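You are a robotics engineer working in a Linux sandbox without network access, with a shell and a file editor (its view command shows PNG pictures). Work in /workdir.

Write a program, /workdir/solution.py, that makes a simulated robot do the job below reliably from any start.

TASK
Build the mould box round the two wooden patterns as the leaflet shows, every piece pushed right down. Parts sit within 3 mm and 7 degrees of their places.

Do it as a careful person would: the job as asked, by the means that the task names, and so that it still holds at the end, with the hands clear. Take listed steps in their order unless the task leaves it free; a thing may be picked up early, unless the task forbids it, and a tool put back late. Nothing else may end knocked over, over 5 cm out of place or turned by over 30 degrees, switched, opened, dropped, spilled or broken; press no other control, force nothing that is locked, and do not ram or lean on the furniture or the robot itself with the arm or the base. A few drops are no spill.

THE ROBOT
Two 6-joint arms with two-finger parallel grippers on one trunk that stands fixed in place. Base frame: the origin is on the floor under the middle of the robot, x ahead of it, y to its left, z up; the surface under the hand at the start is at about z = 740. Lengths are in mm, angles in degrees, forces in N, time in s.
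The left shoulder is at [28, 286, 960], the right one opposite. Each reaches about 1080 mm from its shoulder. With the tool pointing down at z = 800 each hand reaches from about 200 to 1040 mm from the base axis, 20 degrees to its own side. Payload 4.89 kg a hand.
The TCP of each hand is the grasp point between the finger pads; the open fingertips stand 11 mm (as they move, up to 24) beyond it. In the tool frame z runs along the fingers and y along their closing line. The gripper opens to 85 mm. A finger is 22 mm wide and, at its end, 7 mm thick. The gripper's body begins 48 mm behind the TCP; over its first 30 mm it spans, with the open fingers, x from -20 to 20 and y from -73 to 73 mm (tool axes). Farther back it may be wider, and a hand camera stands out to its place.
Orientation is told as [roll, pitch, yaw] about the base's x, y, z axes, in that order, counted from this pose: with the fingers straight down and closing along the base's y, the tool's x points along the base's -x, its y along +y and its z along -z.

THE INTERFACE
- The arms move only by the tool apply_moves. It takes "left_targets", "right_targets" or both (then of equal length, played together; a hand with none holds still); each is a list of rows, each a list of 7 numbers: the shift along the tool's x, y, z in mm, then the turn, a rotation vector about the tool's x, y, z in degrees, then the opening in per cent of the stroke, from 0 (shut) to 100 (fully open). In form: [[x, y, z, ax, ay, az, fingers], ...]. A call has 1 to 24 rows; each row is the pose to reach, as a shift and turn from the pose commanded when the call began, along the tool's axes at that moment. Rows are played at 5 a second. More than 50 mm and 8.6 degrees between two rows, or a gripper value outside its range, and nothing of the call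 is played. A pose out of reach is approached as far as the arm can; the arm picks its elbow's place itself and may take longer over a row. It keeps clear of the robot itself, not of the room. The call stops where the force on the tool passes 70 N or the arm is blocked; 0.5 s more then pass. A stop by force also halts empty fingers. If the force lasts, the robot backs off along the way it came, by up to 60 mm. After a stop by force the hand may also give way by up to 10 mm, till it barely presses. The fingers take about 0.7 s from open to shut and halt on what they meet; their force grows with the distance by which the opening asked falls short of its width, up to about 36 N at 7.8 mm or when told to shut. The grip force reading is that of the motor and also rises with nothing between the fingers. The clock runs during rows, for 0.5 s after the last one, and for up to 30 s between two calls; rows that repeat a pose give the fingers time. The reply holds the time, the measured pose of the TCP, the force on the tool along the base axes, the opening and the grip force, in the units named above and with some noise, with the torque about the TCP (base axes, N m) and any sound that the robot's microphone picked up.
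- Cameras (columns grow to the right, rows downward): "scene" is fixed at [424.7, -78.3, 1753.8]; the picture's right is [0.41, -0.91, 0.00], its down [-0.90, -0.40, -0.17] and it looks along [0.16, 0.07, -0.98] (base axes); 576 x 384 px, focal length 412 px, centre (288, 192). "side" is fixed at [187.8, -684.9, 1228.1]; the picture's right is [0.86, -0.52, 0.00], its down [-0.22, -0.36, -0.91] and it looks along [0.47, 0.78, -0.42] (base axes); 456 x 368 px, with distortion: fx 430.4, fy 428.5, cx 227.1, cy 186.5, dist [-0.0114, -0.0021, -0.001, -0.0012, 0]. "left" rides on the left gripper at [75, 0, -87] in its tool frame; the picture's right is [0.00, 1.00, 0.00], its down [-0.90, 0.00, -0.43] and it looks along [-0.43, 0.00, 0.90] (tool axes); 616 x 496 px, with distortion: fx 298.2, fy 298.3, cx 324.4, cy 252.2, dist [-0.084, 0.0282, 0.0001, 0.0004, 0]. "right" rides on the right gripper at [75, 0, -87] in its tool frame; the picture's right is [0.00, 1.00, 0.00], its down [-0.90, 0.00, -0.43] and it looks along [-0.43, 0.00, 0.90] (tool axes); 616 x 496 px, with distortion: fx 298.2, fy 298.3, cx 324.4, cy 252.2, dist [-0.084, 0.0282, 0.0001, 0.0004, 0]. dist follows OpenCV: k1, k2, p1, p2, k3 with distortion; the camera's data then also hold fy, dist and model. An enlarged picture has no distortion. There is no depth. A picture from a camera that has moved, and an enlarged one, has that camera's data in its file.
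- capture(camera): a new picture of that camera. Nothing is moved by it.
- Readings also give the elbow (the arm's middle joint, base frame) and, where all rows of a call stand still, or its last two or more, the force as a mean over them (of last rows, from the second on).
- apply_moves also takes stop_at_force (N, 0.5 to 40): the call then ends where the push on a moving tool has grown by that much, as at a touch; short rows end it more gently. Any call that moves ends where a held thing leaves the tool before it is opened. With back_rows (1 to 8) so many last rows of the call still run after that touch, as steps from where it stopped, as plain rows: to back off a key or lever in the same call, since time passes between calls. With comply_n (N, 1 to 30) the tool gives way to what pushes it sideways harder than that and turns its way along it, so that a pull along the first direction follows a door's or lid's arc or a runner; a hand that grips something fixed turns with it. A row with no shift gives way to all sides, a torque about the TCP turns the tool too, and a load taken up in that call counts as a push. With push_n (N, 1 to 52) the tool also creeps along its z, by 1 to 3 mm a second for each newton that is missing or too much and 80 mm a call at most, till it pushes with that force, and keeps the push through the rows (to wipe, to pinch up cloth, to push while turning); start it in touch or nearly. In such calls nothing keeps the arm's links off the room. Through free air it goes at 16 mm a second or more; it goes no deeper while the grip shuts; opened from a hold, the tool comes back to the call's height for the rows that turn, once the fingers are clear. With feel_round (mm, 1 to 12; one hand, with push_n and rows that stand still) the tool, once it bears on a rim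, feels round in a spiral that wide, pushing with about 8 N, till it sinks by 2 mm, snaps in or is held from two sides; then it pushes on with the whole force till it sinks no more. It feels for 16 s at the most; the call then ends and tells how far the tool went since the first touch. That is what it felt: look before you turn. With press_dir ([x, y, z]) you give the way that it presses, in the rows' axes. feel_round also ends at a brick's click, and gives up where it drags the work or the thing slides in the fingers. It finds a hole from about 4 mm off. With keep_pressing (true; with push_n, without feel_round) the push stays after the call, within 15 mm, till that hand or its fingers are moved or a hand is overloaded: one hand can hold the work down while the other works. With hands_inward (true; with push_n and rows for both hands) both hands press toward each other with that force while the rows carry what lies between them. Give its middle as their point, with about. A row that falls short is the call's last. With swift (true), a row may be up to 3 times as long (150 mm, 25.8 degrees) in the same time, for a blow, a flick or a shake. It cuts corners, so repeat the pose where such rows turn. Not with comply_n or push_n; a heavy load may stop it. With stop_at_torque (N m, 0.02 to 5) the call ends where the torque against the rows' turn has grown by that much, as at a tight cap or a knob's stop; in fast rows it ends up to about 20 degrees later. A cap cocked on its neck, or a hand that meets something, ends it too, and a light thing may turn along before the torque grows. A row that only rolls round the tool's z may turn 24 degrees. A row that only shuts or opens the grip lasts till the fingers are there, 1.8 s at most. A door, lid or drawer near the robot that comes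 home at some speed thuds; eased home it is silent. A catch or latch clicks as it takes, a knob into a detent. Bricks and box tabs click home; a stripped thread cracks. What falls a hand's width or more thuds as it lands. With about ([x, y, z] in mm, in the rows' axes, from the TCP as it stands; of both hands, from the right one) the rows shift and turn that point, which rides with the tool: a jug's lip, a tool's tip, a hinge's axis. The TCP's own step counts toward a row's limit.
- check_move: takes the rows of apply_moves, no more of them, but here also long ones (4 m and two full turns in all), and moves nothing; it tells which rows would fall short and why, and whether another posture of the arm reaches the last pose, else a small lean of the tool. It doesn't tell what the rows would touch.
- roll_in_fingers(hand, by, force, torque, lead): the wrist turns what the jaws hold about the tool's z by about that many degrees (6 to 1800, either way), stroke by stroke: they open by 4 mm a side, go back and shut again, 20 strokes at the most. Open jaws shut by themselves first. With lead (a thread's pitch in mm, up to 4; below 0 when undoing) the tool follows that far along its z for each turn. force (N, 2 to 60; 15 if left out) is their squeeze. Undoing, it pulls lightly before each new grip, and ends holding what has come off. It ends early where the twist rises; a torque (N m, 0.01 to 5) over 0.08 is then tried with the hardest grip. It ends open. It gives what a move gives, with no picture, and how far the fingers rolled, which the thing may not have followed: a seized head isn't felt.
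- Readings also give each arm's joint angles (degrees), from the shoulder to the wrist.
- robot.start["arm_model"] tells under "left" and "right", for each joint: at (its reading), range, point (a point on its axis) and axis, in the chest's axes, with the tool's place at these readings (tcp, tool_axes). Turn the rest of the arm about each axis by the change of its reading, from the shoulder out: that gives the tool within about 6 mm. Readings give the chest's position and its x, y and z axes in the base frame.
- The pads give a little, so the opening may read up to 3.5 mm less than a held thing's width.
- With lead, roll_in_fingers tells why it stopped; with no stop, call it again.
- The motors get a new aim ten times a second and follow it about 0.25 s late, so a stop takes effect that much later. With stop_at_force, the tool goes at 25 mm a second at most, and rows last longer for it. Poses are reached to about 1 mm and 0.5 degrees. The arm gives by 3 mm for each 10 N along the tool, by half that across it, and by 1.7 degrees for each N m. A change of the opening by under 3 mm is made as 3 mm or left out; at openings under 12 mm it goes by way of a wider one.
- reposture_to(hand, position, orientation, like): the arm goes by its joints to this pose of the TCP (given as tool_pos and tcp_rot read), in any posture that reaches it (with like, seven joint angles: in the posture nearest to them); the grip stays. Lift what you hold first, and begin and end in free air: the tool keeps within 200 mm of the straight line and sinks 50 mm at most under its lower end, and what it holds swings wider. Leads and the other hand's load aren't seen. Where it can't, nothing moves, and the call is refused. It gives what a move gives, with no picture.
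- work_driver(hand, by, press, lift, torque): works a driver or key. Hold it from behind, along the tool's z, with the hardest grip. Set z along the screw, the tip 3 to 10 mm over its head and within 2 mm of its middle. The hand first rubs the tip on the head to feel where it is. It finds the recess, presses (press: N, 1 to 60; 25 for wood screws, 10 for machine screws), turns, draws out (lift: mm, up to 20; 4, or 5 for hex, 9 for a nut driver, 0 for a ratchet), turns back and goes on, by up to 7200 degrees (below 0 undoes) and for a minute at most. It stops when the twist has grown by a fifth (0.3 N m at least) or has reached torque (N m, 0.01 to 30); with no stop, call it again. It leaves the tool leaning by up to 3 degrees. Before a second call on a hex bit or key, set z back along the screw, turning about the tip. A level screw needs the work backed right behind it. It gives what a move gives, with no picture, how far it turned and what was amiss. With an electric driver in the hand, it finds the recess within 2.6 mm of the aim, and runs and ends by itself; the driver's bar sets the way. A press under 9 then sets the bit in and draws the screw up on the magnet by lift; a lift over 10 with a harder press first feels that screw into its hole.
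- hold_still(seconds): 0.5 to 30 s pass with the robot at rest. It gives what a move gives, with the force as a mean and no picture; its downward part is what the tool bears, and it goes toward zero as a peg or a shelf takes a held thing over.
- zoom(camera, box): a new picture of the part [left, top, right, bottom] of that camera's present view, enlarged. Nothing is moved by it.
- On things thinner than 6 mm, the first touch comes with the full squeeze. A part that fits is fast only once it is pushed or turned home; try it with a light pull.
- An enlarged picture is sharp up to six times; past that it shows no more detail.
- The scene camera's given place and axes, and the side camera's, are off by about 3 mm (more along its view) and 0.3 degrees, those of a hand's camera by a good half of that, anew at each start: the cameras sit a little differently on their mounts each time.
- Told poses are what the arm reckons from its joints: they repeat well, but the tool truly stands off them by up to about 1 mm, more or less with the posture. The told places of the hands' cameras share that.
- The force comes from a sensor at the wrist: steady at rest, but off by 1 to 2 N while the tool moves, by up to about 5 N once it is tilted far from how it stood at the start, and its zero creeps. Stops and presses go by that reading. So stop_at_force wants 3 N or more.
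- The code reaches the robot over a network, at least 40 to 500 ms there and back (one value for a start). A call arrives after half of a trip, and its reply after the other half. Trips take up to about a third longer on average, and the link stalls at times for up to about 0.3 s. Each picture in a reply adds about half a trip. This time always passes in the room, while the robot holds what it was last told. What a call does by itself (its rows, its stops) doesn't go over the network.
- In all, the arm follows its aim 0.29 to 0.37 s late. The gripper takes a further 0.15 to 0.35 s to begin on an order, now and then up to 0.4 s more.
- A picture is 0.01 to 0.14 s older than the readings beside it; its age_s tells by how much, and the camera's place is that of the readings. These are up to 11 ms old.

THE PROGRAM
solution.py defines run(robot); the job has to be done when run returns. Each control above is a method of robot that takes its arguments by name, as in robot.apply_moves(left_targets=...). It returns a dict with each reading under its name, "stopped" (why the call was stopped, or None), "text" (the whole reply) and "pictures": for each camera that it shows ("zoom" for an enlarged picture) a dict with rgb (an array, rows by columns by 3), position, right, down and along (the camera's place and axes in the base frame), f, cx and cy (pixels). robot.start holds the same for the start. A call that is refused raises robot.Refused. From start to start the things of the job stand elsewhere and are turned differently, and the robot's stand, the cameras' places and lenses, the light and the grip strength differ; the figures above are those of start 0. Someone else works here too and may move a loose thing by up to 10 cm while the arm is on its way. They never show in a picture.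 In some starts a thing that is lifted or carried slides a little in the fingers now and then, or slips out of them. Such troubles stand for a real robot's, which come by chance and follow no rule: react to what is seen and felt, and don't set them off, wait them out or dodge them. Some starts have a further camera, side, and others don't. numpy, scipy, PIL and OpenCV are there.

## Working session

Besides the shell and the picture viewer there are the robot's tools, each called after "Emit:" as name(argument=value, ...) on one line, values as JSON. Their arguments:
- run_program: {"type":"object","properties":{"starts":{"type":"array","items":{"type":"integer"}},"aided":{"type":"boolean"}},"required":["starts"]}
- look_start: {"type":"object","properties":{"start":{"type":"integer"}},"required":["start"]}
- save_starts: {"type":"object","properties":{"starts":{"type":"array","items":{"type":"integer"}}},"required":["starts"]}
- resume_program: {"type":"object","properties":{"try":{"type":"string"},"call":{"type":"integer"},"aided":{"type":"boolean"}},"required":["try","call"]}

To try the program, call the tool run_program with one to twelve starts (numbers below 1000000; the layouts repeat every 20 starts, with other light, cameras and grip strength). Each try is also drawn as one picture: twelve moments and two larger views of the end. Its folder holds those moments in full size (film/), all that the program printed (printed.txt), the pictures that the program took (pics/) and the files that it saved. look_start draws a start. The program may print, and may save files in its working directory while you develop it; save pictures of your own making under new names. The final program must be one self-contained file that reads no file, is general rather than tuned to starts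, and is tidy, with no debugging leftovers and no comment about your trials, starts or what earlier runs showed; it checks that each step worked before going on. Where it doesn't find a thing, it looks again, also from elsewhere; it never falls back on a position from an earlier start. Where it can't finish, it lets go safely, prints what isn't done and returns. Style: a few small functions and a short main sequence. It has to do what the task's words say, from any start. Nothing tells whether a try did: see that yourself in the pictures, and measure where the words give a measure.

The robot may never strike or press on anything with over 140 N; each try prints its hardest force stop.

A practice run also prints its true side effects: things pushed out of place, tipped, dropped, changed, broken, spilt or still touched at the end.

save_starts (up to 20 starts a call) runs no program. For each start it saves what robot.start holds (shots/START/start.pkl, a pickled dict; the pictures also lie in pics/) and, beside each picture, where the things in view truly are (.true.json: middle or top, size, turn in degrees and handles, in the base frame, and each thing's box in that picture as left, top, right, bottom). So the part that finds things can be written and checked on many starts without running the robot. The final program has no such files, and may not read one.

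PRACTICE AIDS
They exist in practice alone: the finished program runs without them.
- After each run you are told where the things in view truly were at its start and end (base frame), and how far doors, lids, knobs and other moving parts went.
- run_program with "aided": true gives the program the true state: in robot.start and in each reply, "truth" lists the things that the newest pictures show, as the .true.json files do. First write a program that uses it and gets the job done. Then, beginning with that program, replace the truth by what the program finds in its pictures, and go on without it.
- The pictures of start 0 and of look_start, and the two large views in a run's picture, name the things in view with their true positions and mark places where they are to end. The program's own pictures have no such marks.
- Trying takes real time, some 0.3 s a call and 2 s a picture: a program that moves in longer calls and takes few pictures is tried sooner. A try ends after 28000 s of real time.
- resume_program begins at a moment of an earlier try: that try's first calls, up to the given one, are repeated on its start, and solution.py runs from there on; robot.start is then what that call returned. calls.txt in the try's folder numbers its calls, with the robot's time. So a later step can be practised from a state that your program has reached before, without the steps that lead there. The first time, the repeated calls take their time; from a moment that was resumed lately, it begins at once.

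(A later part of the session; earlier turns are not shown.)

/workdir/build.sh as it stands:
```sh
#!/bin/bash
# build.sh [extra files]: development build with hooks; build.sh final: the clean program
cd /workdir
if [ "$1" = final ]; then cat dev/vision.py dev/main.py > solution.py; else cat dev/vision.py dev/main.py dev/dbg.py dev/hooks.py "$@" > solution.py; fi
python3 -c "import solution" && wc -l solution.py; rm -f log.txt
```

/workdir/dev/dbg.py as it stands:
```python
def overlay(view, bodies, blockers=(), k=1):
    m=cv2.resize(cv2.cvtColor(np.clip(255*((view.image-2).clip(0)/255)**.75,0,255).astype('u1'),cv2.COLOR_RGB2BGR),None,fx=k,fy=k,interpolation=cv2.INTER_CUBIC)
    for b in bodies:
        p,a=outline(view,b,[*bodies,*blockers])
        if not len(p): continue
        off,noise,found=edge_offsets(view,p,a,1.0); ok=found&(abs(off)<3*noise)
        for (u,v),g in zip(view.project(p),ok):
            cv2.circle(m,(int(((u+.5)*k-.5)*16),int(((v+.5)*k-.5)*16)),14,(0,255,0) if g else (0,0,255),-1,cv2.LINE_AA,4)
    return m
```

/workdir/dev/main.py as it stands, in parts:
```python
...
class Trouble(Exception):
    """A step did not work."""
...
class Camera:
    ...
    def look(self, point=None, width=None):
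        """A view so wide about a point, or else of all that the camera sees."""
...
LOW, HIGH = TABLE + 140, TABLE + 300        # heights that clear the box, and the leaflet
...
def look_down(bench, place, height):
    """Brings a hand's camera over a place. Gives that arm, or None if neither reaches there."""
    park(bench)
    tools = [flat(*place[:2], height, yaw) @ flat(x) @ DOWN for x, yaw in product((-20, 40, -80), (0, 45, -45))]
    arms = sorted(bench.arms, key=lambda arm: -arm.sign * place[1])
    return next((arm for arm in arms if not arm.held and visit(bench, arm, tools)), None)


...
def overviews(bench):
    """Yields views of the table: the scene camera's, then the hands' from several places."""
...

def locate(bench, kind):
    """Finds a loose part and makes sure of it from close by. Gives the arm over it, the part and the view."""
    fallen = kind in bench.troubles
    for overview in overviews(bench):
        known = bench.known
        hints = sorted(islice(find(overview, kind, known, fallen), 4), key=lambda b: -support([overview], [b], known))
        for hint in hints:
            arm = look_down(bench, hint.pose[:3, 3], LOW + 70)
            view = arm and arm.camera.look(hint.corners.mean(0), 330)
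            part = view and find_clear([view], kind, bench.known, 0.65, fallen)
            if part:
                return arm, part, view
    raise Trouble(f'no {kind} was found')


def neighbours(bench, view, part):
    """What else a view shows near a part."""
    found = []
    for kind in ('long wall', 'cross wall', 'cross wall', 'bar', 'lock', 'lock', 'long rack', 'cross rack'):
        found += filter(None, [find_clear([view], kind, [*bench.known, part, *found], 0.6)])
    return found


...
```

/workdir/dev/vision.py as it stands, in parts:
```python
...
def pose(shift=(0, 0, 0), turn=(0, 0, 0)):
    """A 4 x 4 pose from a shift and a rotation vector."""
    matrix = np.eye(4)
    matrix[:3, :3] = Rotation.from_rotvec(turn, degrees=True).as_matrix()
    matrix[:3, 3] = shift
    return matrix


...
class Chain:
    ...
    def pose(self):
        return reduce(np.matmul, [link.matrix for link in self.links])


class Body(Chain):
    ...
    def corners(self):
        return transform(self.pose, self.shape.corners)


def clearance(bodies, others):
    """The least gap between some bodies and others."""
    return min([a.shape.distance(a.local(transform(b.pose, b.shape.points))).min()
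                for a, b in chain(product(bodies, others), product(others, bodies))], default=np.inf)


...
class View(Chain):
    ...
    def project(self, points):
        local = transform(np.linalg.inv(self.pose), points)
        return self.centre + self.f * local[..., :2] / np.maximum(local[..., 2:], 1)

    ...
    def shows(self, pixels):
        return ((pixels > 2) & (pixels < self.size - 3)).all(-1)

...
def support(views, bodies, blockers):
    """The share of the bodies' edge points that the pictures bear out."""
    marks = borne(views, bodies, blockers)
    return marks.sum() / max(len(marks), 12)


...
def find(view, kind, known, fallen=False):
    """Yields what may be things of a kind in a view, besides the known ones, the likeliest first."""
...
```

View /tmp/m.jpg

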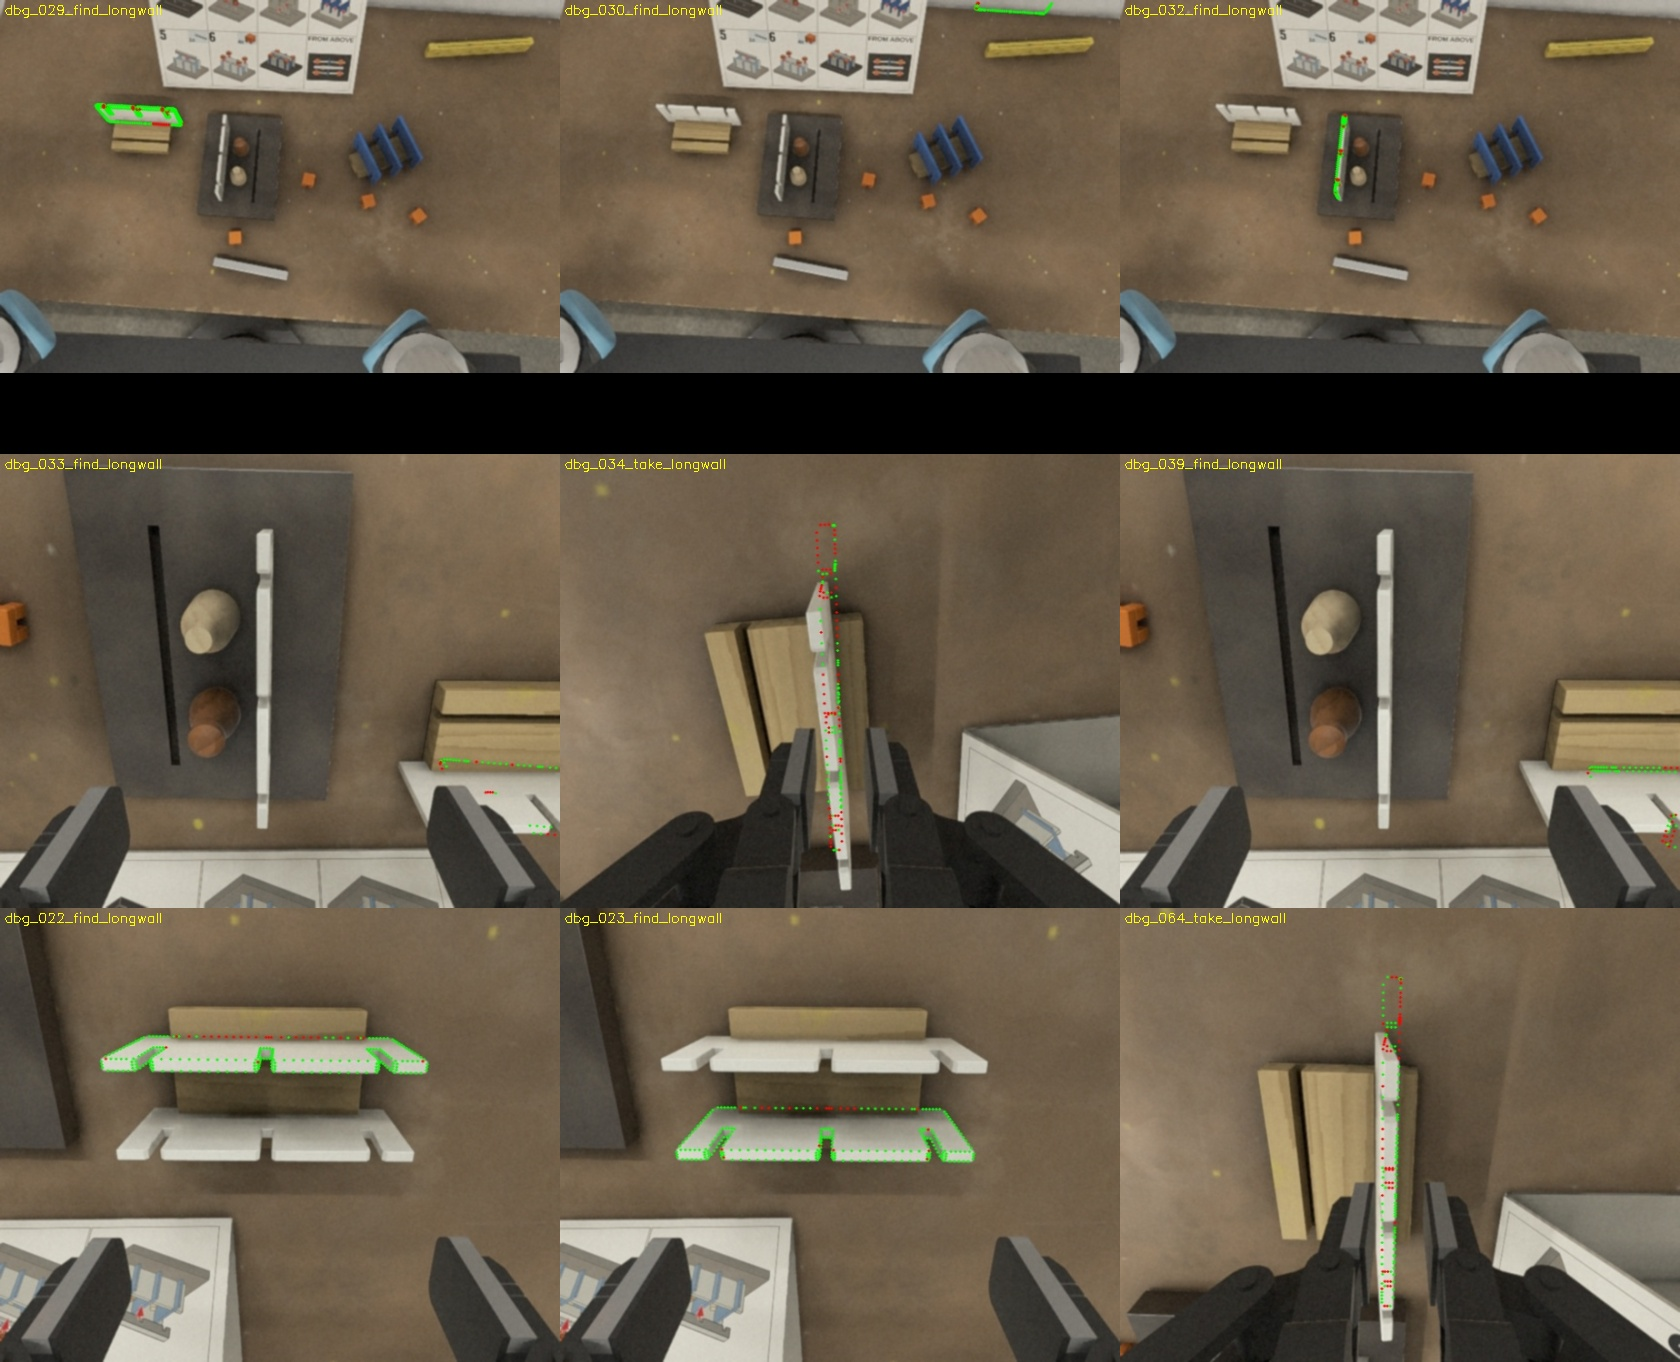

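```bash
cd /workdir && python3 - <<'E'
import re
p='dev/main.py'; s=open(p).read()
old=s[s.index('def locate('):s.index('def neighbours(')]
new='''def candidates(bench, view, kind):
    """Loose parts of a kind that lie wholly in a view, with their support, the clearest first."""
    known = bench.known
    bodies = [body for body in islice(find(view, kind, known, fallen=kind in bench.troubles), 5)
              if view.shows(view.project(body.corners)).all() and clearance([body], bench.box + bench.backdrop) > -4]
    return sorted(((support([view], [body], known), body) for body in bodies), key=lambda pair: -pair[0])


def locate(bench, kind):
    """Finds a loose part and makes sure of it from close by. Gives the arm over it, the part and the view."""
    for overview in overviews(bench):
        for _, hint in candidates(bench, overview, kind):
            arm = look_down(bench, hint.pose[:3, 3], LOW + 70)
            view = arm and arm.camera.look(hint.corners.mean(0), 330)
            for share, part in candidates(bench, view, kind) if view else ():
                if share > 0.65:
                    return arm, part, view
    raise Trouble(f'no {kind} was found')


'''
s=s.replace(old,new); open(p,'w').write(s)
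E
./build.sh; cat dev/sum.py; grep -n "base \[" runs/020_start14/log.txt | sed 's/hold.*//' | cut -c1-120 | awk 'NR%3==0'
```

```text
1070 solution.py
import re,sys,glob,numpy as np
for d in sorted(glob.glob('/workdir/runs/%s_*'%sys.argv[1]),key=lambda d:int(d.split('start')[1])):
    L=open(d+'/log.txt').read().split('\n'); kind=''; out=[]; feels=[]; offs=[]; ins=0
    for i,l in enumerate(L):
        if '=== P' in l: kind=l.split('PICK')[1].split('[')[0].strip(); last=np.zeros(6); ins=0
        if 'insert home' in l:
            ins+=1
            if ins>1: out.append(f"{l.split(']')[0]} {kind} insert again, off {offs[-1]}")
        m=re.search(r'measure (\d+) off (\S+).*hold \[([^\]]*)\].*support \[([^\]]*)\]',l)
        if m:
            h=np.array(m[3].split(),float); sp=np.array(m[4].split(),float); offs.append(float(m[2]) if m[2]!='None' else -1)
            if (abs(h-last)[[2,4]].max()>3.5 and offs[-1]>3) or sp.min()<0.55: out.append(f"{l.split(']')[0]} {kind} dbg {m[1]} hold {h} sup {sp}")
            last=h
        m=re.search(r'took (\d+).*support (\S+)',l)
        if m and float(m[2])<0.72: out.append(f"{l.split(']')[0]} {kind} took dbg {m[1]} sup {m[2]}")
        if 'TROUBLE' in l or 'GAVE' in l or 'Error' in l or 'NOTE' in l or 'its limit' in l: out.append(l[:130]+' | '+kind)
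        if 'feel_round' in l: feels.append(kind[:2]+kind[-2:])
    o=[x for x in offs if 0<=x<4]
    print('##',d.split('/')[-1], L[-2][:30], 'feels',' '.join(feels), 'max off', max(o,default=0))
    for x in out: print('    ',x)
30:[29 32s]   measure 7 off 15.35 base [480.83  -2.17 740.1    0.03  -0.03 -91.34] 
65:[61 67s]   measure 15 off 112.91 base [481.5   -2.26 740.     0.02   0.02 -91.25] 
78:[75 85s]   measure 18 off 0.82 base [481.73  -1.79 739.92   0.01  -0.04 -91.34] 
113:[107 128s]   measure 28 off 0.49 base [481.83  -1.93 740.1   -0.07  -0.02 -91.24] 
146:[139 173s]   measure 37 off 13.05 base [481.94  -1.74 739.99   0.05  -0.03 -91.39] 
183:[171 213s]   measure 47 off 114.93 base [481.69  -3.4  739.78   0.    -0.07 -91.36] 
197:[186 277s]   measure 50 off 0.48 base [481.86  -5.49 739.79   0.02  -0.04 -91.12] 
234:[219 327s]   measure 58 off 0.6 base [481.91  -5.17 739.87   0.    -0.04 -91.11] 
266:[250 363s]   measure 64 off 75.37 base [481.95  -5.22 739.8    0.05  -0.07 -91.08] 
301:[284 441s]   measure 73 off 54.43 base [481.42  -4.53 739.93  -0.07   0.04 -90.92] 
313:[297 468s]   measure 76 off 0.9 base [483.5   -3.86 739.81   0.06   0.   -90.96] 
348:[329 509s]   measure 86 off 0.9 base [481.62  -5.41 739.8    0.01  -0.13 -91.05] 
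381:[361 548s]   measure 95 off 17.15 base [481.5   -5.18 739.83   0.05  -0.08 -91.06] 
412:[393 596s]   measure 102 off 56.53 base [481.54  -4.76 740.01  -0.01  -0.02 -90.93] 
424:[406 620s]   measure 105 off 0.5 base [481.46  -4.72 739.94   0.     0.06 -90.93] 
457:[439 662s]   measure 111 off 0.89 base [481.24  -5.48 739.86   0.11  -0.06 -90.98] 
```

Emit:
run_program(starts=[20,21,22,23,24,25,26,27,28,29,30,38])

```text
start 20: the program ran to its end; ended at 999 s after 522 calls; force stops 0; side effects: none; picture: runs/021_start20/film.png
truly, at the start (base frame, mm): mould box base middle [640.0, 27.0, 758.0], turned -84.0 degrees; bottle pattern middle [468.0, 259.0, 770.0], turned -3.0 degrees; skittle pattern middle [570.0, 216.0, 770.0], turned -24.0 degrees; long wall middle [661.0, 267.0, 785.0], turned -60.0 degrees; long wall middle [703.0, 290.0, 785.0], turned -60.0 degrees; cross wall middle [660.0, -202.0, 781.0], turned 35.0 degrees; cross wall middle [687.0, -240.0, 781.0], turned 35.0 degrees; cross wall middle [713.0, -278.0, 781.0], turned 35.0 degrees; hold-down bar middle [449.0, 121.0, 751.0], turned 25.0 degrees; corner lock middle [516.0, -76.0, 751.0], turned 41.0 degrees; corner lock middle [557.0, -171.0, 751.0], turned 24.0 degrees; corner lock middle [488.0, 3.0, 751.0], turned -56.0 degrees; corner lock middle [478.0, -223.0, 751.0], turned -82.0 degrees; cross wall rack middle [687.0, -240.0, 751.0], turned -55.0 degrees; long wall rack middle [682.0, 278.0, 751.0], turned -60.0 degrees; leaflet middle [929.0, -18.0, 873.0], turned -91.0 degrees
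truly, at the end (base frame, mm): mould box base middle [641.0, 27.0, 758.0], turned -84.0 degrees; bottle pattern middle [637.0, 56.0, 796.0], turned -1.0 degrees; skittle pattern middle [644.0, -3.0, 796.0], turned -12.0 degrees; long wall middle [673.0, 30.0, 797.0], turned -84.0 degrees; long wall middle [608.0, 23.0, 797.0], turned -84.0 degrees; cross wall middle [634.0, 87.0, 801.0], turned 6.0 degrees; cross wall middle [647.0, -33.0, 801.0], turned 6.0 degrees; cross wall middle [641.0, 27.0, 801.0], turned 6.0 degrees; hold-down bar middle [641.0, 27.0, 837.0], turned -84.0 degrees; corner lock middle [667.0, 90.0, 835.0], turned 6.0 degrees; corner lock middle [680.0, -29.0, 835.0], turned 6.0 degrees; corner lock middle [614.0, -37.0, 835.0], turned 6.0 degrees; corner lock middle [602.0, 83.0, 835.0], turned -83.0 degrees
Trying again, as the long wall is not in the fingers.
Trying again, as the long wall is not in the fingers.
Trying again, as the bar is not in the fingers.

start 21: the program ran to its end; ended at 905 s after 484 calls; force stops 0; side effects: none; picture: runs/021_start21/film.png
truly, at the start (base frame, mm): mould box base middle [543.0, 18.0, 758.0], turned 5.0 degrees; bottle pattern middle [316.0, 109.0, 770.0], turned -19.0 degrees; skittle pattern middle [376.0, 231.0, 770.0], turned -117.0 degrees; long wall middle [498.0, 258.0, 785.0], turned -105.0 degrees; long wall middle [544.0, 245.0, 785.0], turned -105.0 degrees; cross wall middle [455.0, -131.0, 781.0], turned -28.0 degrees; cross wall middle [433.0, -171.0, 781.0], turned -28.0 degrees; cross wall middle [412.0, -212.0, 781.0], turned -28.0 degrees; hold-down bar middle [317.0, -48.0, 751.0], turned -180.0 degrees; corner lock middle [565.0, -330.0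, 751.0], turned 146.0 degrees; corner lock middle [452.0, -307.0, 751.0], turned -132.0 degrees; corner lock middle [563.0, -129.0, 751.0], turned -102.0 degrees; corner lock middle [358.0, -350.0, 751.0], turned -119.0 degrees; long wall rack middle [521.0, 252.0, 751.0], turned -105.0 degrees; leaflet middle [808.0, 28.0, 873.0], turned -84.0 degrees; folding rule middle [883.0, -425.0, 757.0], turned -78.0 degrees
truly, at the end (base frame, mm): mould box base middle [543.0, 18.0, 758.0], turned 5.0 degrees; bottle pattern middle [573.0, 20.0, 796.0], turned -14.0 degrees; skittle pattern middle [513.0, 15.0, 796.0], turned -111.0 degrees; long wall middle [546.0, -14.0, 797.0], turned 5.0 degrees; long wall middle [540.0, 51.0, 797.0], turned 5.0 degrees; cross wall middle [543.0, 18.0, 801.0], turned 95.0 degrees; cross wall middle [603.0, 23.0, 801.0], turned 95.0 degrees; cross wall middle [483.0, 13.0, 801.0], turned 95.0 degrees; hold-down bar middle [543.0, 19.0, 837.0], turned -175.0 degrees; corner lock middle [606.0, -9.0, 835.0], turned -175.0 degrees; corner lock middle [600.0, 57.0, 835.0], turned -85.0 degrees; corner lock middle [486.0, -19.0, 835.0], turned 5.0 degrees; corner lock middle [481.0, 47.0, 835.0], turned -85.0 degrees
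Trying again, as the cross wall is not in the fingers.

start 22: the program ran to its end; ended at 700 s after 468 calls; force stops 0; side effects: none; picture: runs/021_start22/film.png
truly, at the start (base frame, mm): mould box base middle [485.0, 66.0, 758.0], turned 87.0 degrees; bottle pattern middle [272.0, 252.0, 770.0], turned -49.0 degrees; skittle pattern middle [293.0, 374.0, 770.0], turned -78.0 degrees; long wall middle [416.0, 341.0, 785.0], turned -70.0 degrees; long wall middle [461.0, 358.0, 785.0], turned -70.0 degrees; cross wall middle [412.0, -169.0, 781.0], turned -1.0 degrees; cross wall middle [411.0, -215.0, 781.0], turned -1.0 degrees; cross wall middle [411.0, -261.0, 781.0], turned -1.0 degrees; hold-down bar middle [462.0, -91.0, 751.0], turned -179.0 degrees; corner lock middle [492.0, -144.0, 751.0], turned 3.0 degrees; corner lock middle [281.0, 33.0, 751.0], turned 62.0 degrees; corner lock middle [267.0, -117.0, 751.0], turned -85.0 degrees; corner lock middle [606.0, -163.0, 751.0], turned 165.0 degrees; leaflet middle [738.0, 110.0, 873.0], turned -85.0 degrees; long wall rack middle [439.0, 349.0, 751.0], turned -70.0 degrees; folding rule middle [818.0, -393.0, 757.0], turned -81.0 degrees
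truly, at the end (base frame, mm): mould box base middle [485.0, 66.0, 758.0], turned 87.0 degrees; bottle pattern middle [487.0, 96.0, 796.0], turned -56.0 degrees; skittle pattern middle [483.0, 36.0, 796.0], turned -77.0 degrees; long wall middle [518.0, 64.0, 797.0], turned -94.0 degrees; long wall middle [452.0, 68.0, 797.0], turned -94.0 degrees; cross wall middle [481.0, 6.0, 801.0], turned -4.0 degrees; cross wall middle [489.0, 126.0, 801.0], turned -4.0 degrees; cross wall middle [485.0, 66.0, 801.0], turned -4.0 degrees; hold-down bar middle [485.0, 66.0, 837.0], turned -94.0 degrees; corner lock middle [449.0, 8.0, 835.0], turned -3.0 degrees; corner lock middle [521.0, 124.0, 835.0], turned 86.0 degrees; corner lock middle [514.0, 4.0, 835.0], turned -94.0 degrees; corner lock middle [456.0, 128.0, 835.0], turned 177.0 degrees; long wall rack middle [440.0, 350.0, 751.0], turned -69.0 degrees

start 23: the program ran to its end; ended at 718 s after 458 calls; force stops 0; side effects: none; picture: runs/021_start23/film.png
truly, at the start (base frame, mm): mould box base middle [554.0, 129.0, 758.0], turned -87.0 degrees; bottle pattern middle [351.0, 241.0, 770.0], turned -179.0 degrees; skittle pattern middle [341.0, 321.0, 770.0], turned -7.0 degrees; long wall middle [489.0, 365.0, 785.0], turned -95.0 degrees; long wall middle [537.0, 360.0, 785.0], turned -95.0 degrees; cross wall middle [553.0, -99.0, 781.0], turned 23.0 degrees; cross wall middle [571.0, -141.0, 781.0], turned 23.0 degrees; cross wall middle [589.0, -183.0, 781.0], turned 23.0 degrees; hold-down bar middle [375.0, 100.0, 751.0], turned 25.0 degrees; corner lock middle [457.0, -230.0, 751.0], turned 0.0 degrees; corner lock middle [542.0, -17.0, 751.0], turned -142.0 degrees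; corner lock middle [474.0, -137.0, 751.0], turned -83.0 degrees; corner lock middle [678.0, -196.0, 751.0], turned -91.0 degrees; cross wall rack middle [571.0, -141.0, 751.0], turned -67.0 degrees; long wall rack middle [513.0, 363.0, 751.0], turned -95.0 degrees; leaflet middle [820.0, 103.0, 873.0], turned -87.0 degrees
truly, at the end (base frame, mm): mould box base middle [554.0, 129.0, 758.0], turned -87.0 degrees; bottle pattern middle [553.0, 160.0, 796.0], turned -170.0 degrees; skittle pattern middle [556.0, 99.0, 796.0], turned 0.0 degrees; long wall middle [522.0, 128.0, 797.0], turned -87.0 degrees; long wall middle [588.0, 131.0, 797.0], turned -87.0 degrees; cross wall middle [555.0, 130.0, 801.0], turned 3.0 degrees; cross wall middle [551.0, 190.0, 801.0], turned 3.0 degrees; cross wall middle [558.0, 70.0, 801.0], turned 3.0 degrees; hold-down bar middle [555.0, 129.0, 837.0], turned -87.0 degrees; corner lock middle [592.0, 72.0, 835.0], turned 3.0 degrees; corner lock middle [525.0, 68.0, 835.0], turned -87.0 degrees; corner lock middle [519.0, 187.0, 835.0], turned -87.0 degrees; corner lock middle [585.0, 191.0, 835.0], turned -87.0 degrees; long wall rack middle [515.0, 362.0, 751.0], turned -96.0 degrees

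start 24: the program ran to its end; ended at 738 s after 480 calls; force stops 0; side effects: none; picture: runs/021_start24/film.png
truly, at the start (base frame, mm): mould box base middle [482.0, 98.0, 758.0], turned 13.0 degrees; bottle pattern middle [265.0, 333.0, 770.0], turned -81.0 degrees; skittle pattern middle [346.0, 369.0, 770.0], turned -118.0 degrees; long wall middle [523.0, 318.0, 785.0], turned -77.0 degrees; long wall middle [570.0, 329.0, 785.0], turned -77.0 degrees; cross wall middle [530.0, -134.0, 781.0], turned 3.0 degrees; cross wall middle [532.0, -180.0, 781.0], turned 3.0 degrees; cross wall middle [534.0, -225.0, 781.0], turned 3.0 degrees; hold-down bar middle [357.0, -116.0, 751.0], turned 110.0 degrees; corner lock middle [491.0, -51.0, 751.0], turned -108.0 degrees; corner lock middle [278.0, 110.0, 751.0], turned 120.0 degrees; corner lock middle [451.0, -283.0, 751.0], turned 8.0 degrees; corner lock middle [444.0, -63.0, 751.0], turned 168.0 degrees; long wall rack middle [546.0, 324.0, 751.0], turned -77.0 degrees; cross wall rack middle [532.0, -180.0, 751.0], turned -87.0 degrees; folding rule middle [871.0, -380.0, 757.0], turned -79.0 degrees
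truly, at the end (base frame, mm): mould box base middle [482.0, 98.0, 758.0], turned 13.0 degrees; bottle pattern middle [511.0, 105.0, 796.0], turned -65.0 degrees; skittle pattern middle [452.0, 91.0, 796.0], turned -110.0 degrees; long wall middle [474.0, 130.0, 797.0], turned 13.0 degrees; long wall middle [489.0, 67.0, 797.0], turned 13.0 degrees; cross wall middle [540.0, 112.0, 801.0], turned 103.0 degrees; cross wall middle [423.0, 85.0, 801.0], turned 103.0 degrees; cross wall middle [482.0, 99.0, 801.0], turned 103.0 degrees; hold-down bar middle [482.0, 99.0, 837.0], turned 13.0 degrees; corner lock middle [431.0, 54.0, 835.0], turned 13.0 degrees; corner lock middle [548.0, 81.0, 835.0], turned 103.0 degrees; corner lock middle [417.0, 117.0, 835.0], turned 103.0 degrees; corner lock middle [533.0, 145.0, 835.0], turned -77.0 degrees; long wall rack middle [547.0, 324.0, 751.0], turned -77.0 degrees

start 25: the program ran to its end; ended at 942 s after 484 calls; force stops 0; side effects: none; picture: runs/021_start25/film.png
truly, at the start (base frame, mm): mould box base middle [605.0, -9.0, 758.0], turned -5.0 degrees; bottle pattern middle [415.0, 150.0, 770.0], turned 86.0 degrees; skittle pattern middle [454.0, 279.0, 770.0], turned -103.0 degrees; long wall middle [545.0, 229.0, 785.0], turned -102.0 degrees; long wall middle [592.0, 219.0, 785.0], turned -102.0 degrees; cross wall middle [492.0, -168.0, 781.0], turned 1.0 degrees; cross wall middle [493.0, -214.0, 781.0], turned 1.0 degrees; cross wall middle [494.0, -260.0, 781.0], turned 1.0 degrees; hold-down bar middle [390.0, 37.0, 751.0], turned 176.0 degrees; corner lock middle [477.0, 185.0, 751.0], turned -23.0 degrees; corner lock middle [489.0, -375.0, 751.0], turned 108.0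 degrees; corner lock middle [445.0, -70.0, 751.0], turned 38.0 degrees; corner lock middle [629.0, -333.0, 751.0], turned 169.0 degrees; long wall rack middle [568.0, 224.0, 751.0], turned -102.0 degrees; cross wall rack middle [493.0, -214.0, 751.0], turned -89.0 degrees; folding rule middle [956.0, -442.0, 757.0], turned -79.0 degrees
truly, at the end (base frame, mm): mould box base middle [605.0, -9.0, 758.0], turned -5.0 degrees; bottle pattern middle [575.0, -6.0, 796.0], turned 74.0 degrees; skittle pattern middle [635.0, -12.0, 796.0], turned -114.0 degrees; long wall middle [602.0, -42.0, 797.0], turned -5.0 degrees; long wall middle [608.0, 24.0, 797.0], turned -5.0 degrees; cross wall middle [605.0, -9.0, 801.0], turned 85.0 degrees; cross wall middle [545.0, -3.0, 801.0], turned 85.0 degrees; cross wall middle [665.0, -15.0, 801.0], turned 85.0 degrees; hold-down bar middle [605.0, -9.0, 837.0], turned 174.0 degrees; corner lock middle [543.0, -36.0, 835.0], turned -95.0 degrees; corner lock middle [663.0, -47.0, 835.0], turned 175.0 degrees; corner lock middle [549.0, 30.0, 835.0], turned 85.0 degrees; corner lock middle [668.0, 19.0, 835.0], turned -95.0 degrees
Trying again, as the skittle is no longer there.

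start 26: the program ran to its end; ended at 767 s after 493 calls; force stops 0; side effects: none; picture: runs/021_start26/film.png
truly, at the start (base frame, mm): mould box base middle [646.0, 7.0, 758.0], turned -104.0 degrees; bottle pattern middle [549.0, 274.0, 770.0], turned -2.0 degrees; skittle pattern middle [570.0, 353.0, 770.0], turned 55.0 degrees; long wall middle [673.0, 318.0, 785.0], turned -112.0 degrees; long wall middle [717.0, 300.0, 785.0], turned -112.0 degrees; cross wall middle [631.0, -186.0, 781.0], turned -18.0 degrees; cross wall middle [617.0, -230.0, 781.0], turned -18.0 degrees; cross wall middle [603.0, -274.0, 781.0], turned -18.0 degrees; hold-down bar middle [478.0, 58.0, 751.0], turned -70.0 degrees; corner lock middle [490.0, -306.0, 751.0], turned -105.0 degrees; corner lock middle [789.0, -241.0, 751.0], turned 89.0 degrees; corner lock middle [438.0, -107.0, 751.0], turned -85.0 degrees; corner lock middle [859.0, -191.0, 751.0], turned -17.0 degrees; cross wall rack middle [617.0, -230.0, 751.0], turned -108.0 degrees; long wall rack middle [695.0, 309.0, 751.0], turned -112.0 degrees; leaflet middle [924.0, 71.0, 873.0], turned -81.0 degrees
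truly, at the end (base frame, mm): mould box base middle [646.0, 7.0, 758.0], turned -104.0 degrees; bottle pattern middle [653.0, 36.0, 796.0], turned 19.0 degrees; skittle pattern middle [639.0, -22.0, 796.0], turned 65.0 degrees; long wall middle [614.0, 15.0, 797.0], turned -104.0 degrees; long wall middle [678.0, -1.0, 797.0], turned -104.0 degrees; cross wall middle [632.0, -51.0, 801.0], turned -14.0 degrees; cross wall middle [661.0, 65.0, 801.0], turned -14.0 degrees; cross wall middle [646.0, 7.0, 801.0], turned -14.0 degrees; hold-down bar middle [646.0, 7.0, 837.0], turned -104.0 degrees; corner lock middle [664.0, -59.0, 835.0], turned -104.0 degrees; corner lock middle [600.0, -43.0, 835.0], turned 76.0 degrees; corner lock middle [629.0, 73.0, 835.0], turned -104.0 degrees; corner lock middle [694.0, 57.0, 835.0], turned -14.0 degrees
Trying again, as the skittle is not in the fingers.
Trying again, as the lock is not in the fingers.

start 27: the program ran to its end; ended at 830 s after 471 calls; force stops 0; side effects: none; picture: runs/021_start27/film.png
truly, at the start (base frame, mm): mould box base middle [568.0, -99.0, 758.0], turned -96.0 degrees; bottle pattern middle [513.0, 84.0, 770.0], turned -53.0 degrees; skittle pattern middle [419.0, 78.0, 770.0], turned 50.0 degrees; long wall middle [639.0, 146.0, 785.0], turned -85.0 degrees; long wall middle [686.0, 151.0, 785.0], turned -85.0 degrees; cross wall middle [508.0, -292.0, 781.0], turned -22.0 degrees; cross wall middle [492.0, -335.0, 781.0], turned -22.0 degrees; cross wall middle [475.0, -377.0, 781.0], turned -22.0 degrees; hold-down bar middle [701.0, -235.0, 751.0], turned -120.0 degrees; corner lock middle [443.0, -83.0, 751.0], turned 82.0 degrees; corner lock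 middle [423.0, -3.0, 751.0], turned -112.0 degrees; corner lock middle [370.0, -371.0, 751.0], turned 176.0 degrees; corner lock middle [577.0, -355.0, 751.0], turned -103.0 degrees; long wall rack middle [662.0, 149.0, 751.0], turned -85.0 degrees; cross wall rack middle [492.0, -335.0, 751.0], turned -112.0 degrees; leaflet middle [897.0, -57.0, 873.0], turned -90.0 degrees
truly, at the end (base frame, mm): mould box base middle [568.0, -99.0, 758.0], turned -96.0 degrees; bottle pattern middle [571.0, -69.0, 796.0], turned -65.0 degrees; skittle pattern middle [565.0, -129.0, 796.0], turned 54.0 degrees; long wall middle [601.0, -102.0, 797.0], turned -96.0 degrees; long wall middle [535.0, -96.0, 797.0], turned -96.0 degrees; cross wall middle [574.0, -39.0, 801.0], turned -6.0 degrees; cross wall middle [562.0, -159.0, 801.0], turned -6.0 degrees; cross wall middle [568.0, -99.0, 801.0], turned -5.0 degrees; hold-down bar middle [568.0, -99.0, 837.0], turned -96.0 degrees; corner lock middle [607.0, -43.0, 835.0], turned 84.0 degrees; corner lock middle [542.0, -35.0, 835.0], turned 174.0 degrees; corner lock middle [595.0, -162.0, 835.0], turned 174.0 degrees; corner lock middle [530.0, -155.0, 835.0], turned -95.0 degrees; cross wall rack middle [492.0, -335.0, 751.0], turned -112.0 degrees
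Trying again, as the bottle is no longer there.

start 28: the program ran to its end; ended at 881 s after 508 calls; force stops 0; side effects: none; picture: runs/021_start28/film.png
truly, at the start (base frame, mm): mould box base middle [601.0, 57.0, 758.0], turned 50.0 degrees; bottle pattern middle [367.0, 232.0, 770.0], turned 31.0 degrees; skittle pattern middle [439.0, 213.0, 770.0], turned -1.0 degrees; long wall middle [595.0, 327.0, 785.0], turned -79.0 degrees; long wall middle [642.0, 336.0, 785.0], turned -79.0 degrees; cross wall middle [719.0, -141.0, 781.0], turned -1.0 degrees; cross wall middle [718.0, -187.0, 781.0], turned -1.0 degrees; cross wall middle [717.0, -233.0, 781.0], turned -1.0 degrees; hold-down bar middle [392.0, 9.0, 751.0], turned -120.0 degrees; corner lock middle [348.0, 160.0, 751.0], turned 20.0 degrees; corner lock middle [429.0, -294.0, 751.0], turned 179.0 degrees; corner lock middle [370.0, -101.0, 751.0], turned 178.0 degrees; corner lock middle [613.0, -125.0, 751.0], turned 34.0 degrees; cross wall rack middle [718.0, -187.0, 751.0], turned -91.0 degrees; long wall rack middle [619.0, 331.0, 751.0], turned -79.0 degrees
truly, at the end (base frame, mm): mould box base middle [601.0, 57.0, 758.0], turned 50.0 degrees; bottle pattern middle [621.0, 80.0, 796.0], turned 53.0 degrees; skittle pattern middle [582.0, 34.0, 796.0], turned 14.0 degrees; long wall middle [576.0, 79.0, 797.0], turned 50.0 degrees; long wall middle [627.0, 36.0, 797.0], turned 49.0 degrees; cross wall middle [641.0, 103.0, 801.0], turned -40.0 degrees; cross wall middle [602.0, 58.0, 801.0], turned -40.0 degrees; cross wall middle [563.0, 12.0, 801.0], turned -40.0 degrees; hold-down bar middle [602.0, 57.0, 837.0], turned -130.0 degrees; corner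 lock middle [615.0, 125.0, 835.0], turned -40.0 degrees; corner lock middle [588.0, -9.0, 835.0], turned 139.0 degrees; corner lock middle [666.0, 82.0, 835.0], turned 140.0 degrees; corner lock middle [538.0, 34.0, 835.0], turned -40.0 degrees
Trying again, as the bottle is no longer there.
Trying again, as the bar is not in the fingers.

start 29: the program ran to its end; ended at 738 s after 461 calls; force stops 0; side effects: none; picture: runs/021_start29/film.png
truly, at the start (base frame, mm): mould box base middle [538.0, -7.0, 758.0], turned -83.0 degrees; bottle pattern middle [540.0, 160.0, 770.0], turned 44.0 degrees; skittle pattern middle [333.0, 268.0, 770.0], turned -48.0 degrees; long wall middle [489.0, 275.0, 785.0], turned -70.0 degrees; long wall middle [534.0, 292.0, 785.0], turned -70.0 degrees; cross wall middle [529.0, -196.0, 781.0], turned -27.0 degrees; cross wall middle [508.0, -237.0, 781.0], turned -27.0 degrees; cross wall middle [487.0, -278.0, 781.0], turned -27.0 degrees; hold-down bar middle [351.0, 105.0, 751.0], turned 76.0 degrees; corner lock middle [392.0, -75.0, 751.0], turned -136.0 degrees; corner lock middle [404.0, -231.0, 751.0], turned 6.0 degrees; corner lock middle [691.0, -36.0, 751.0], turned -66.0 degrees; corner lock middle [722.0, -334.0, 751.0], turned -9.0 degrees; cross wall rack middle [508.0, -237.0, 751.0], turned -117.0 degrees; long wall rack middle [512.0, 284.0, 751.0], turned -70.0 degrees; folding rule middle [951.0, -404.0, 757.0], turned -76.0 degrees
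truly, at the end (base frame, mm): mould box base middle [538.0, -7.0, 758.0], turned -83.0 degrees; bottle pattern middle [534.0, 23.0, 796.0], turned 52.0 degrees; skittle pattern middle [542.0, -37.0, 796.0], turned -39.0 degrees; long wall middle [506.0, -11.0, 797.0], turned -83.0 degrees; long wall middle [571.0, -3.0, 797.0], turned -83.0 degrees; cross wall middle [538.0, -7.0, 801.0], turned 7.0 degrees; cross wall middle [531.0, 53.0, 801.0], turned 7.0 degrees; cross wall middle [546.0, -66.0, 801.0], turned 8.0 degrees; hold-down bar middle [538.0, -7.0, 837.0], turned 97.0 degrees; corner lock middle [578.0, -62.0, 835.0], turned -173.0 degrees; corner lock middle [499.0, 48.0, 835.0], turned 7.0 degrees; corner lock middle [513.0, -71.0, 835.0], turned -173.0 degrees; corner lock middle [564.0, 57.0, 835.0], turned 7.0 degrees

start 30: the program ran to its end; ended at 768 s after 470 calls; force stops 0; side effects: none; picture: runs/021_start30/film.png
truly, at the start (base frame, mm): mould box base middle [525.0, 17.0, 758.0], turned -95.0 degrees; bottle pattern middle [460.0, 192.0, 770.0], turned -90.0 degrees; skittle pattern middle [452.0, 258.0, 770.0], turned -160.0 degrees; long wall middle [570.0, 250.0, 785.0], turned -78.0 degrees; long wall middle [617.0, 260.0, 785.0], turned -78.0 degrees; cross wall middle [607.0, -219.0, 781.0], turned -16.0 degrees; cross wall middle [594.0, -264.0, 781.0], turned -16.0 degrees; cross wall middle [581.0, -308.0, 781.0], turned -16.0 degrees; hold-down bar middle [375.0, 115.0, 751.0], turned 55.0 degrees; corner lock middle [549.0, -157.0, 751.0], turned -7.0 degrees; corner lock middle [436.0, -134.0, 751.0], turned -105.0 degrees; corner lock middle [457.0, -330.0, 751.0], turned 52.0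 degrees; corner lock middle [304.0, -105.0, 751.0], turned -166.0 degrees; long wall rack middle [593.0, 255.0, 751.0], turned -78.0 degrees; cross wall rack middle [594.0, -264.0, 751.0], turned -106.0 degrees; leaflet middle [828.0, -9.0, 873.0], turned -93.0 degrees
truly, at the end (base frame, mm): mould box base middle [525.0, 17.0, 758.0], turned -95.0 degrees; bottle pattern middle [528.0, 47.0, 796.0], turned -86.0 degrees; skittle pattern middle [523.0, -13.0, 796.0], turned -164.0 degrees; long wall middle [493.0, 20.0, 797.0], turned -95.0 degrees; long wall middle [558.0, 14.0, 797.0], turned -95.0 degrees; cross wall middle [531.0, 77.0, 801.0], turned -5.0 degrees; cross wall middle [520.0, -43.0, 801.0], turned -5.0 degrees; cross wall middle [526.0, 17.0, 801.0], turned -5.0 degrees; hold-down bar middle [526.0, 17.0, 837.0], turned -95.0 degrees; corner lock middle [564.0, 75.0, 835.0], turned -5.0 degrees; corner lock middle [498.0, 80.0, 835.0], turned -95.0 degrees; corner lock middle [487.0, -39.0, 835.0], turned -5.0 degrees; corner lock middle [552.0, -45.0, 835.0], turned 175.0 degrees

start 38: the program ran to its end; ended at 705 s after 449 calls; force stops 0; side effects: none; picture: runs/021_start38/film.png
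truly, at the start (base frame, mm): mould box base middle [516.0, -11.0, 758.0], turned 179.0 degrees; bottle pattern middle [346.0, 112.0, 770.0], turned 98.0 degrees; skittle pattern middle [323.0, 202.0, 770.0], turned 113.0 degrees; long wall middle [560.0, 205.0, 785.0], turned -91.0 degrees; long wall middle [608.0, 204.0, 785.0], turned -91.0 degrees; cross wall middle [536.0, -272.0, 781.0], turned 25.0 degrees; cross wall middle [556.0, -314.0, 781.0], turned 25.0 degrees; cross wall middle [576.0, -355.0, 781.0], turned 25.0 degrees; hold-down bar middle [302.0, -46.0, 751.0], turned -98.0 degrees; corner lock middle [453.0, -281.0, 751.0], turned -75.0 degrees; corner lock middle [363.0, -11.0, 751.0], turned 95.0 degrees; corner lock middle [426.0, -384.0, 751.0], turned 39.0 degrees; corner lock middle [493.0, -156.0, 751.0], turned 171.0 degrees; long wall rack middle [584.0, 204.0, 751.0], turned -91.0 degrees; cross wall rack middle [556.0, -314.0, 751.0], turned -65.0 degrees; leaflet middle [793.0, -36.0, 873.0], turned -90.0 degrees
truly, at the end (base frame, mm): mould box base middle [516.0, -11.0, 758.0], turned 179.0 degrees; bottle pattern middle [486.0, -10.0, 796.0], turned 91.0 degrees; skittle pattern middle [546.0, -12.0, 796.0], turned 105.0 degrees; long wall middle [517.0, 22.0, 797.0], turned -1.0 degrees; long wall middle [515.0, -43.0, 797.0], turned -1.0 degrees; cross wall middle [516.0, -11.0, 801.0], turned 88.0 degrees; cross wall middle [456.0, -9.0, 801.0], turned 89.0 degrees; cross wall middle [576.0, -12.0, 801.0], turned 89.0 degrees; hold-down bar middle [516.0, -11.0, 837.0], turned 179.0 degrees; corner lock middle [457.0, 23.0, 835.0], turned -1.0 degrees; corner lock middle [456.0, -42.0, 835.0], turned 179.0 degrees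; corner lock middle [577.0, 21.0, 835.0], turned 89.0 degrees; corner lock middle [576.0, -45.0, 835.0], turned -91.0 degrees; cross wall rack middle [556.0, -314.0, 751.0], turned -65.0 degrees
```

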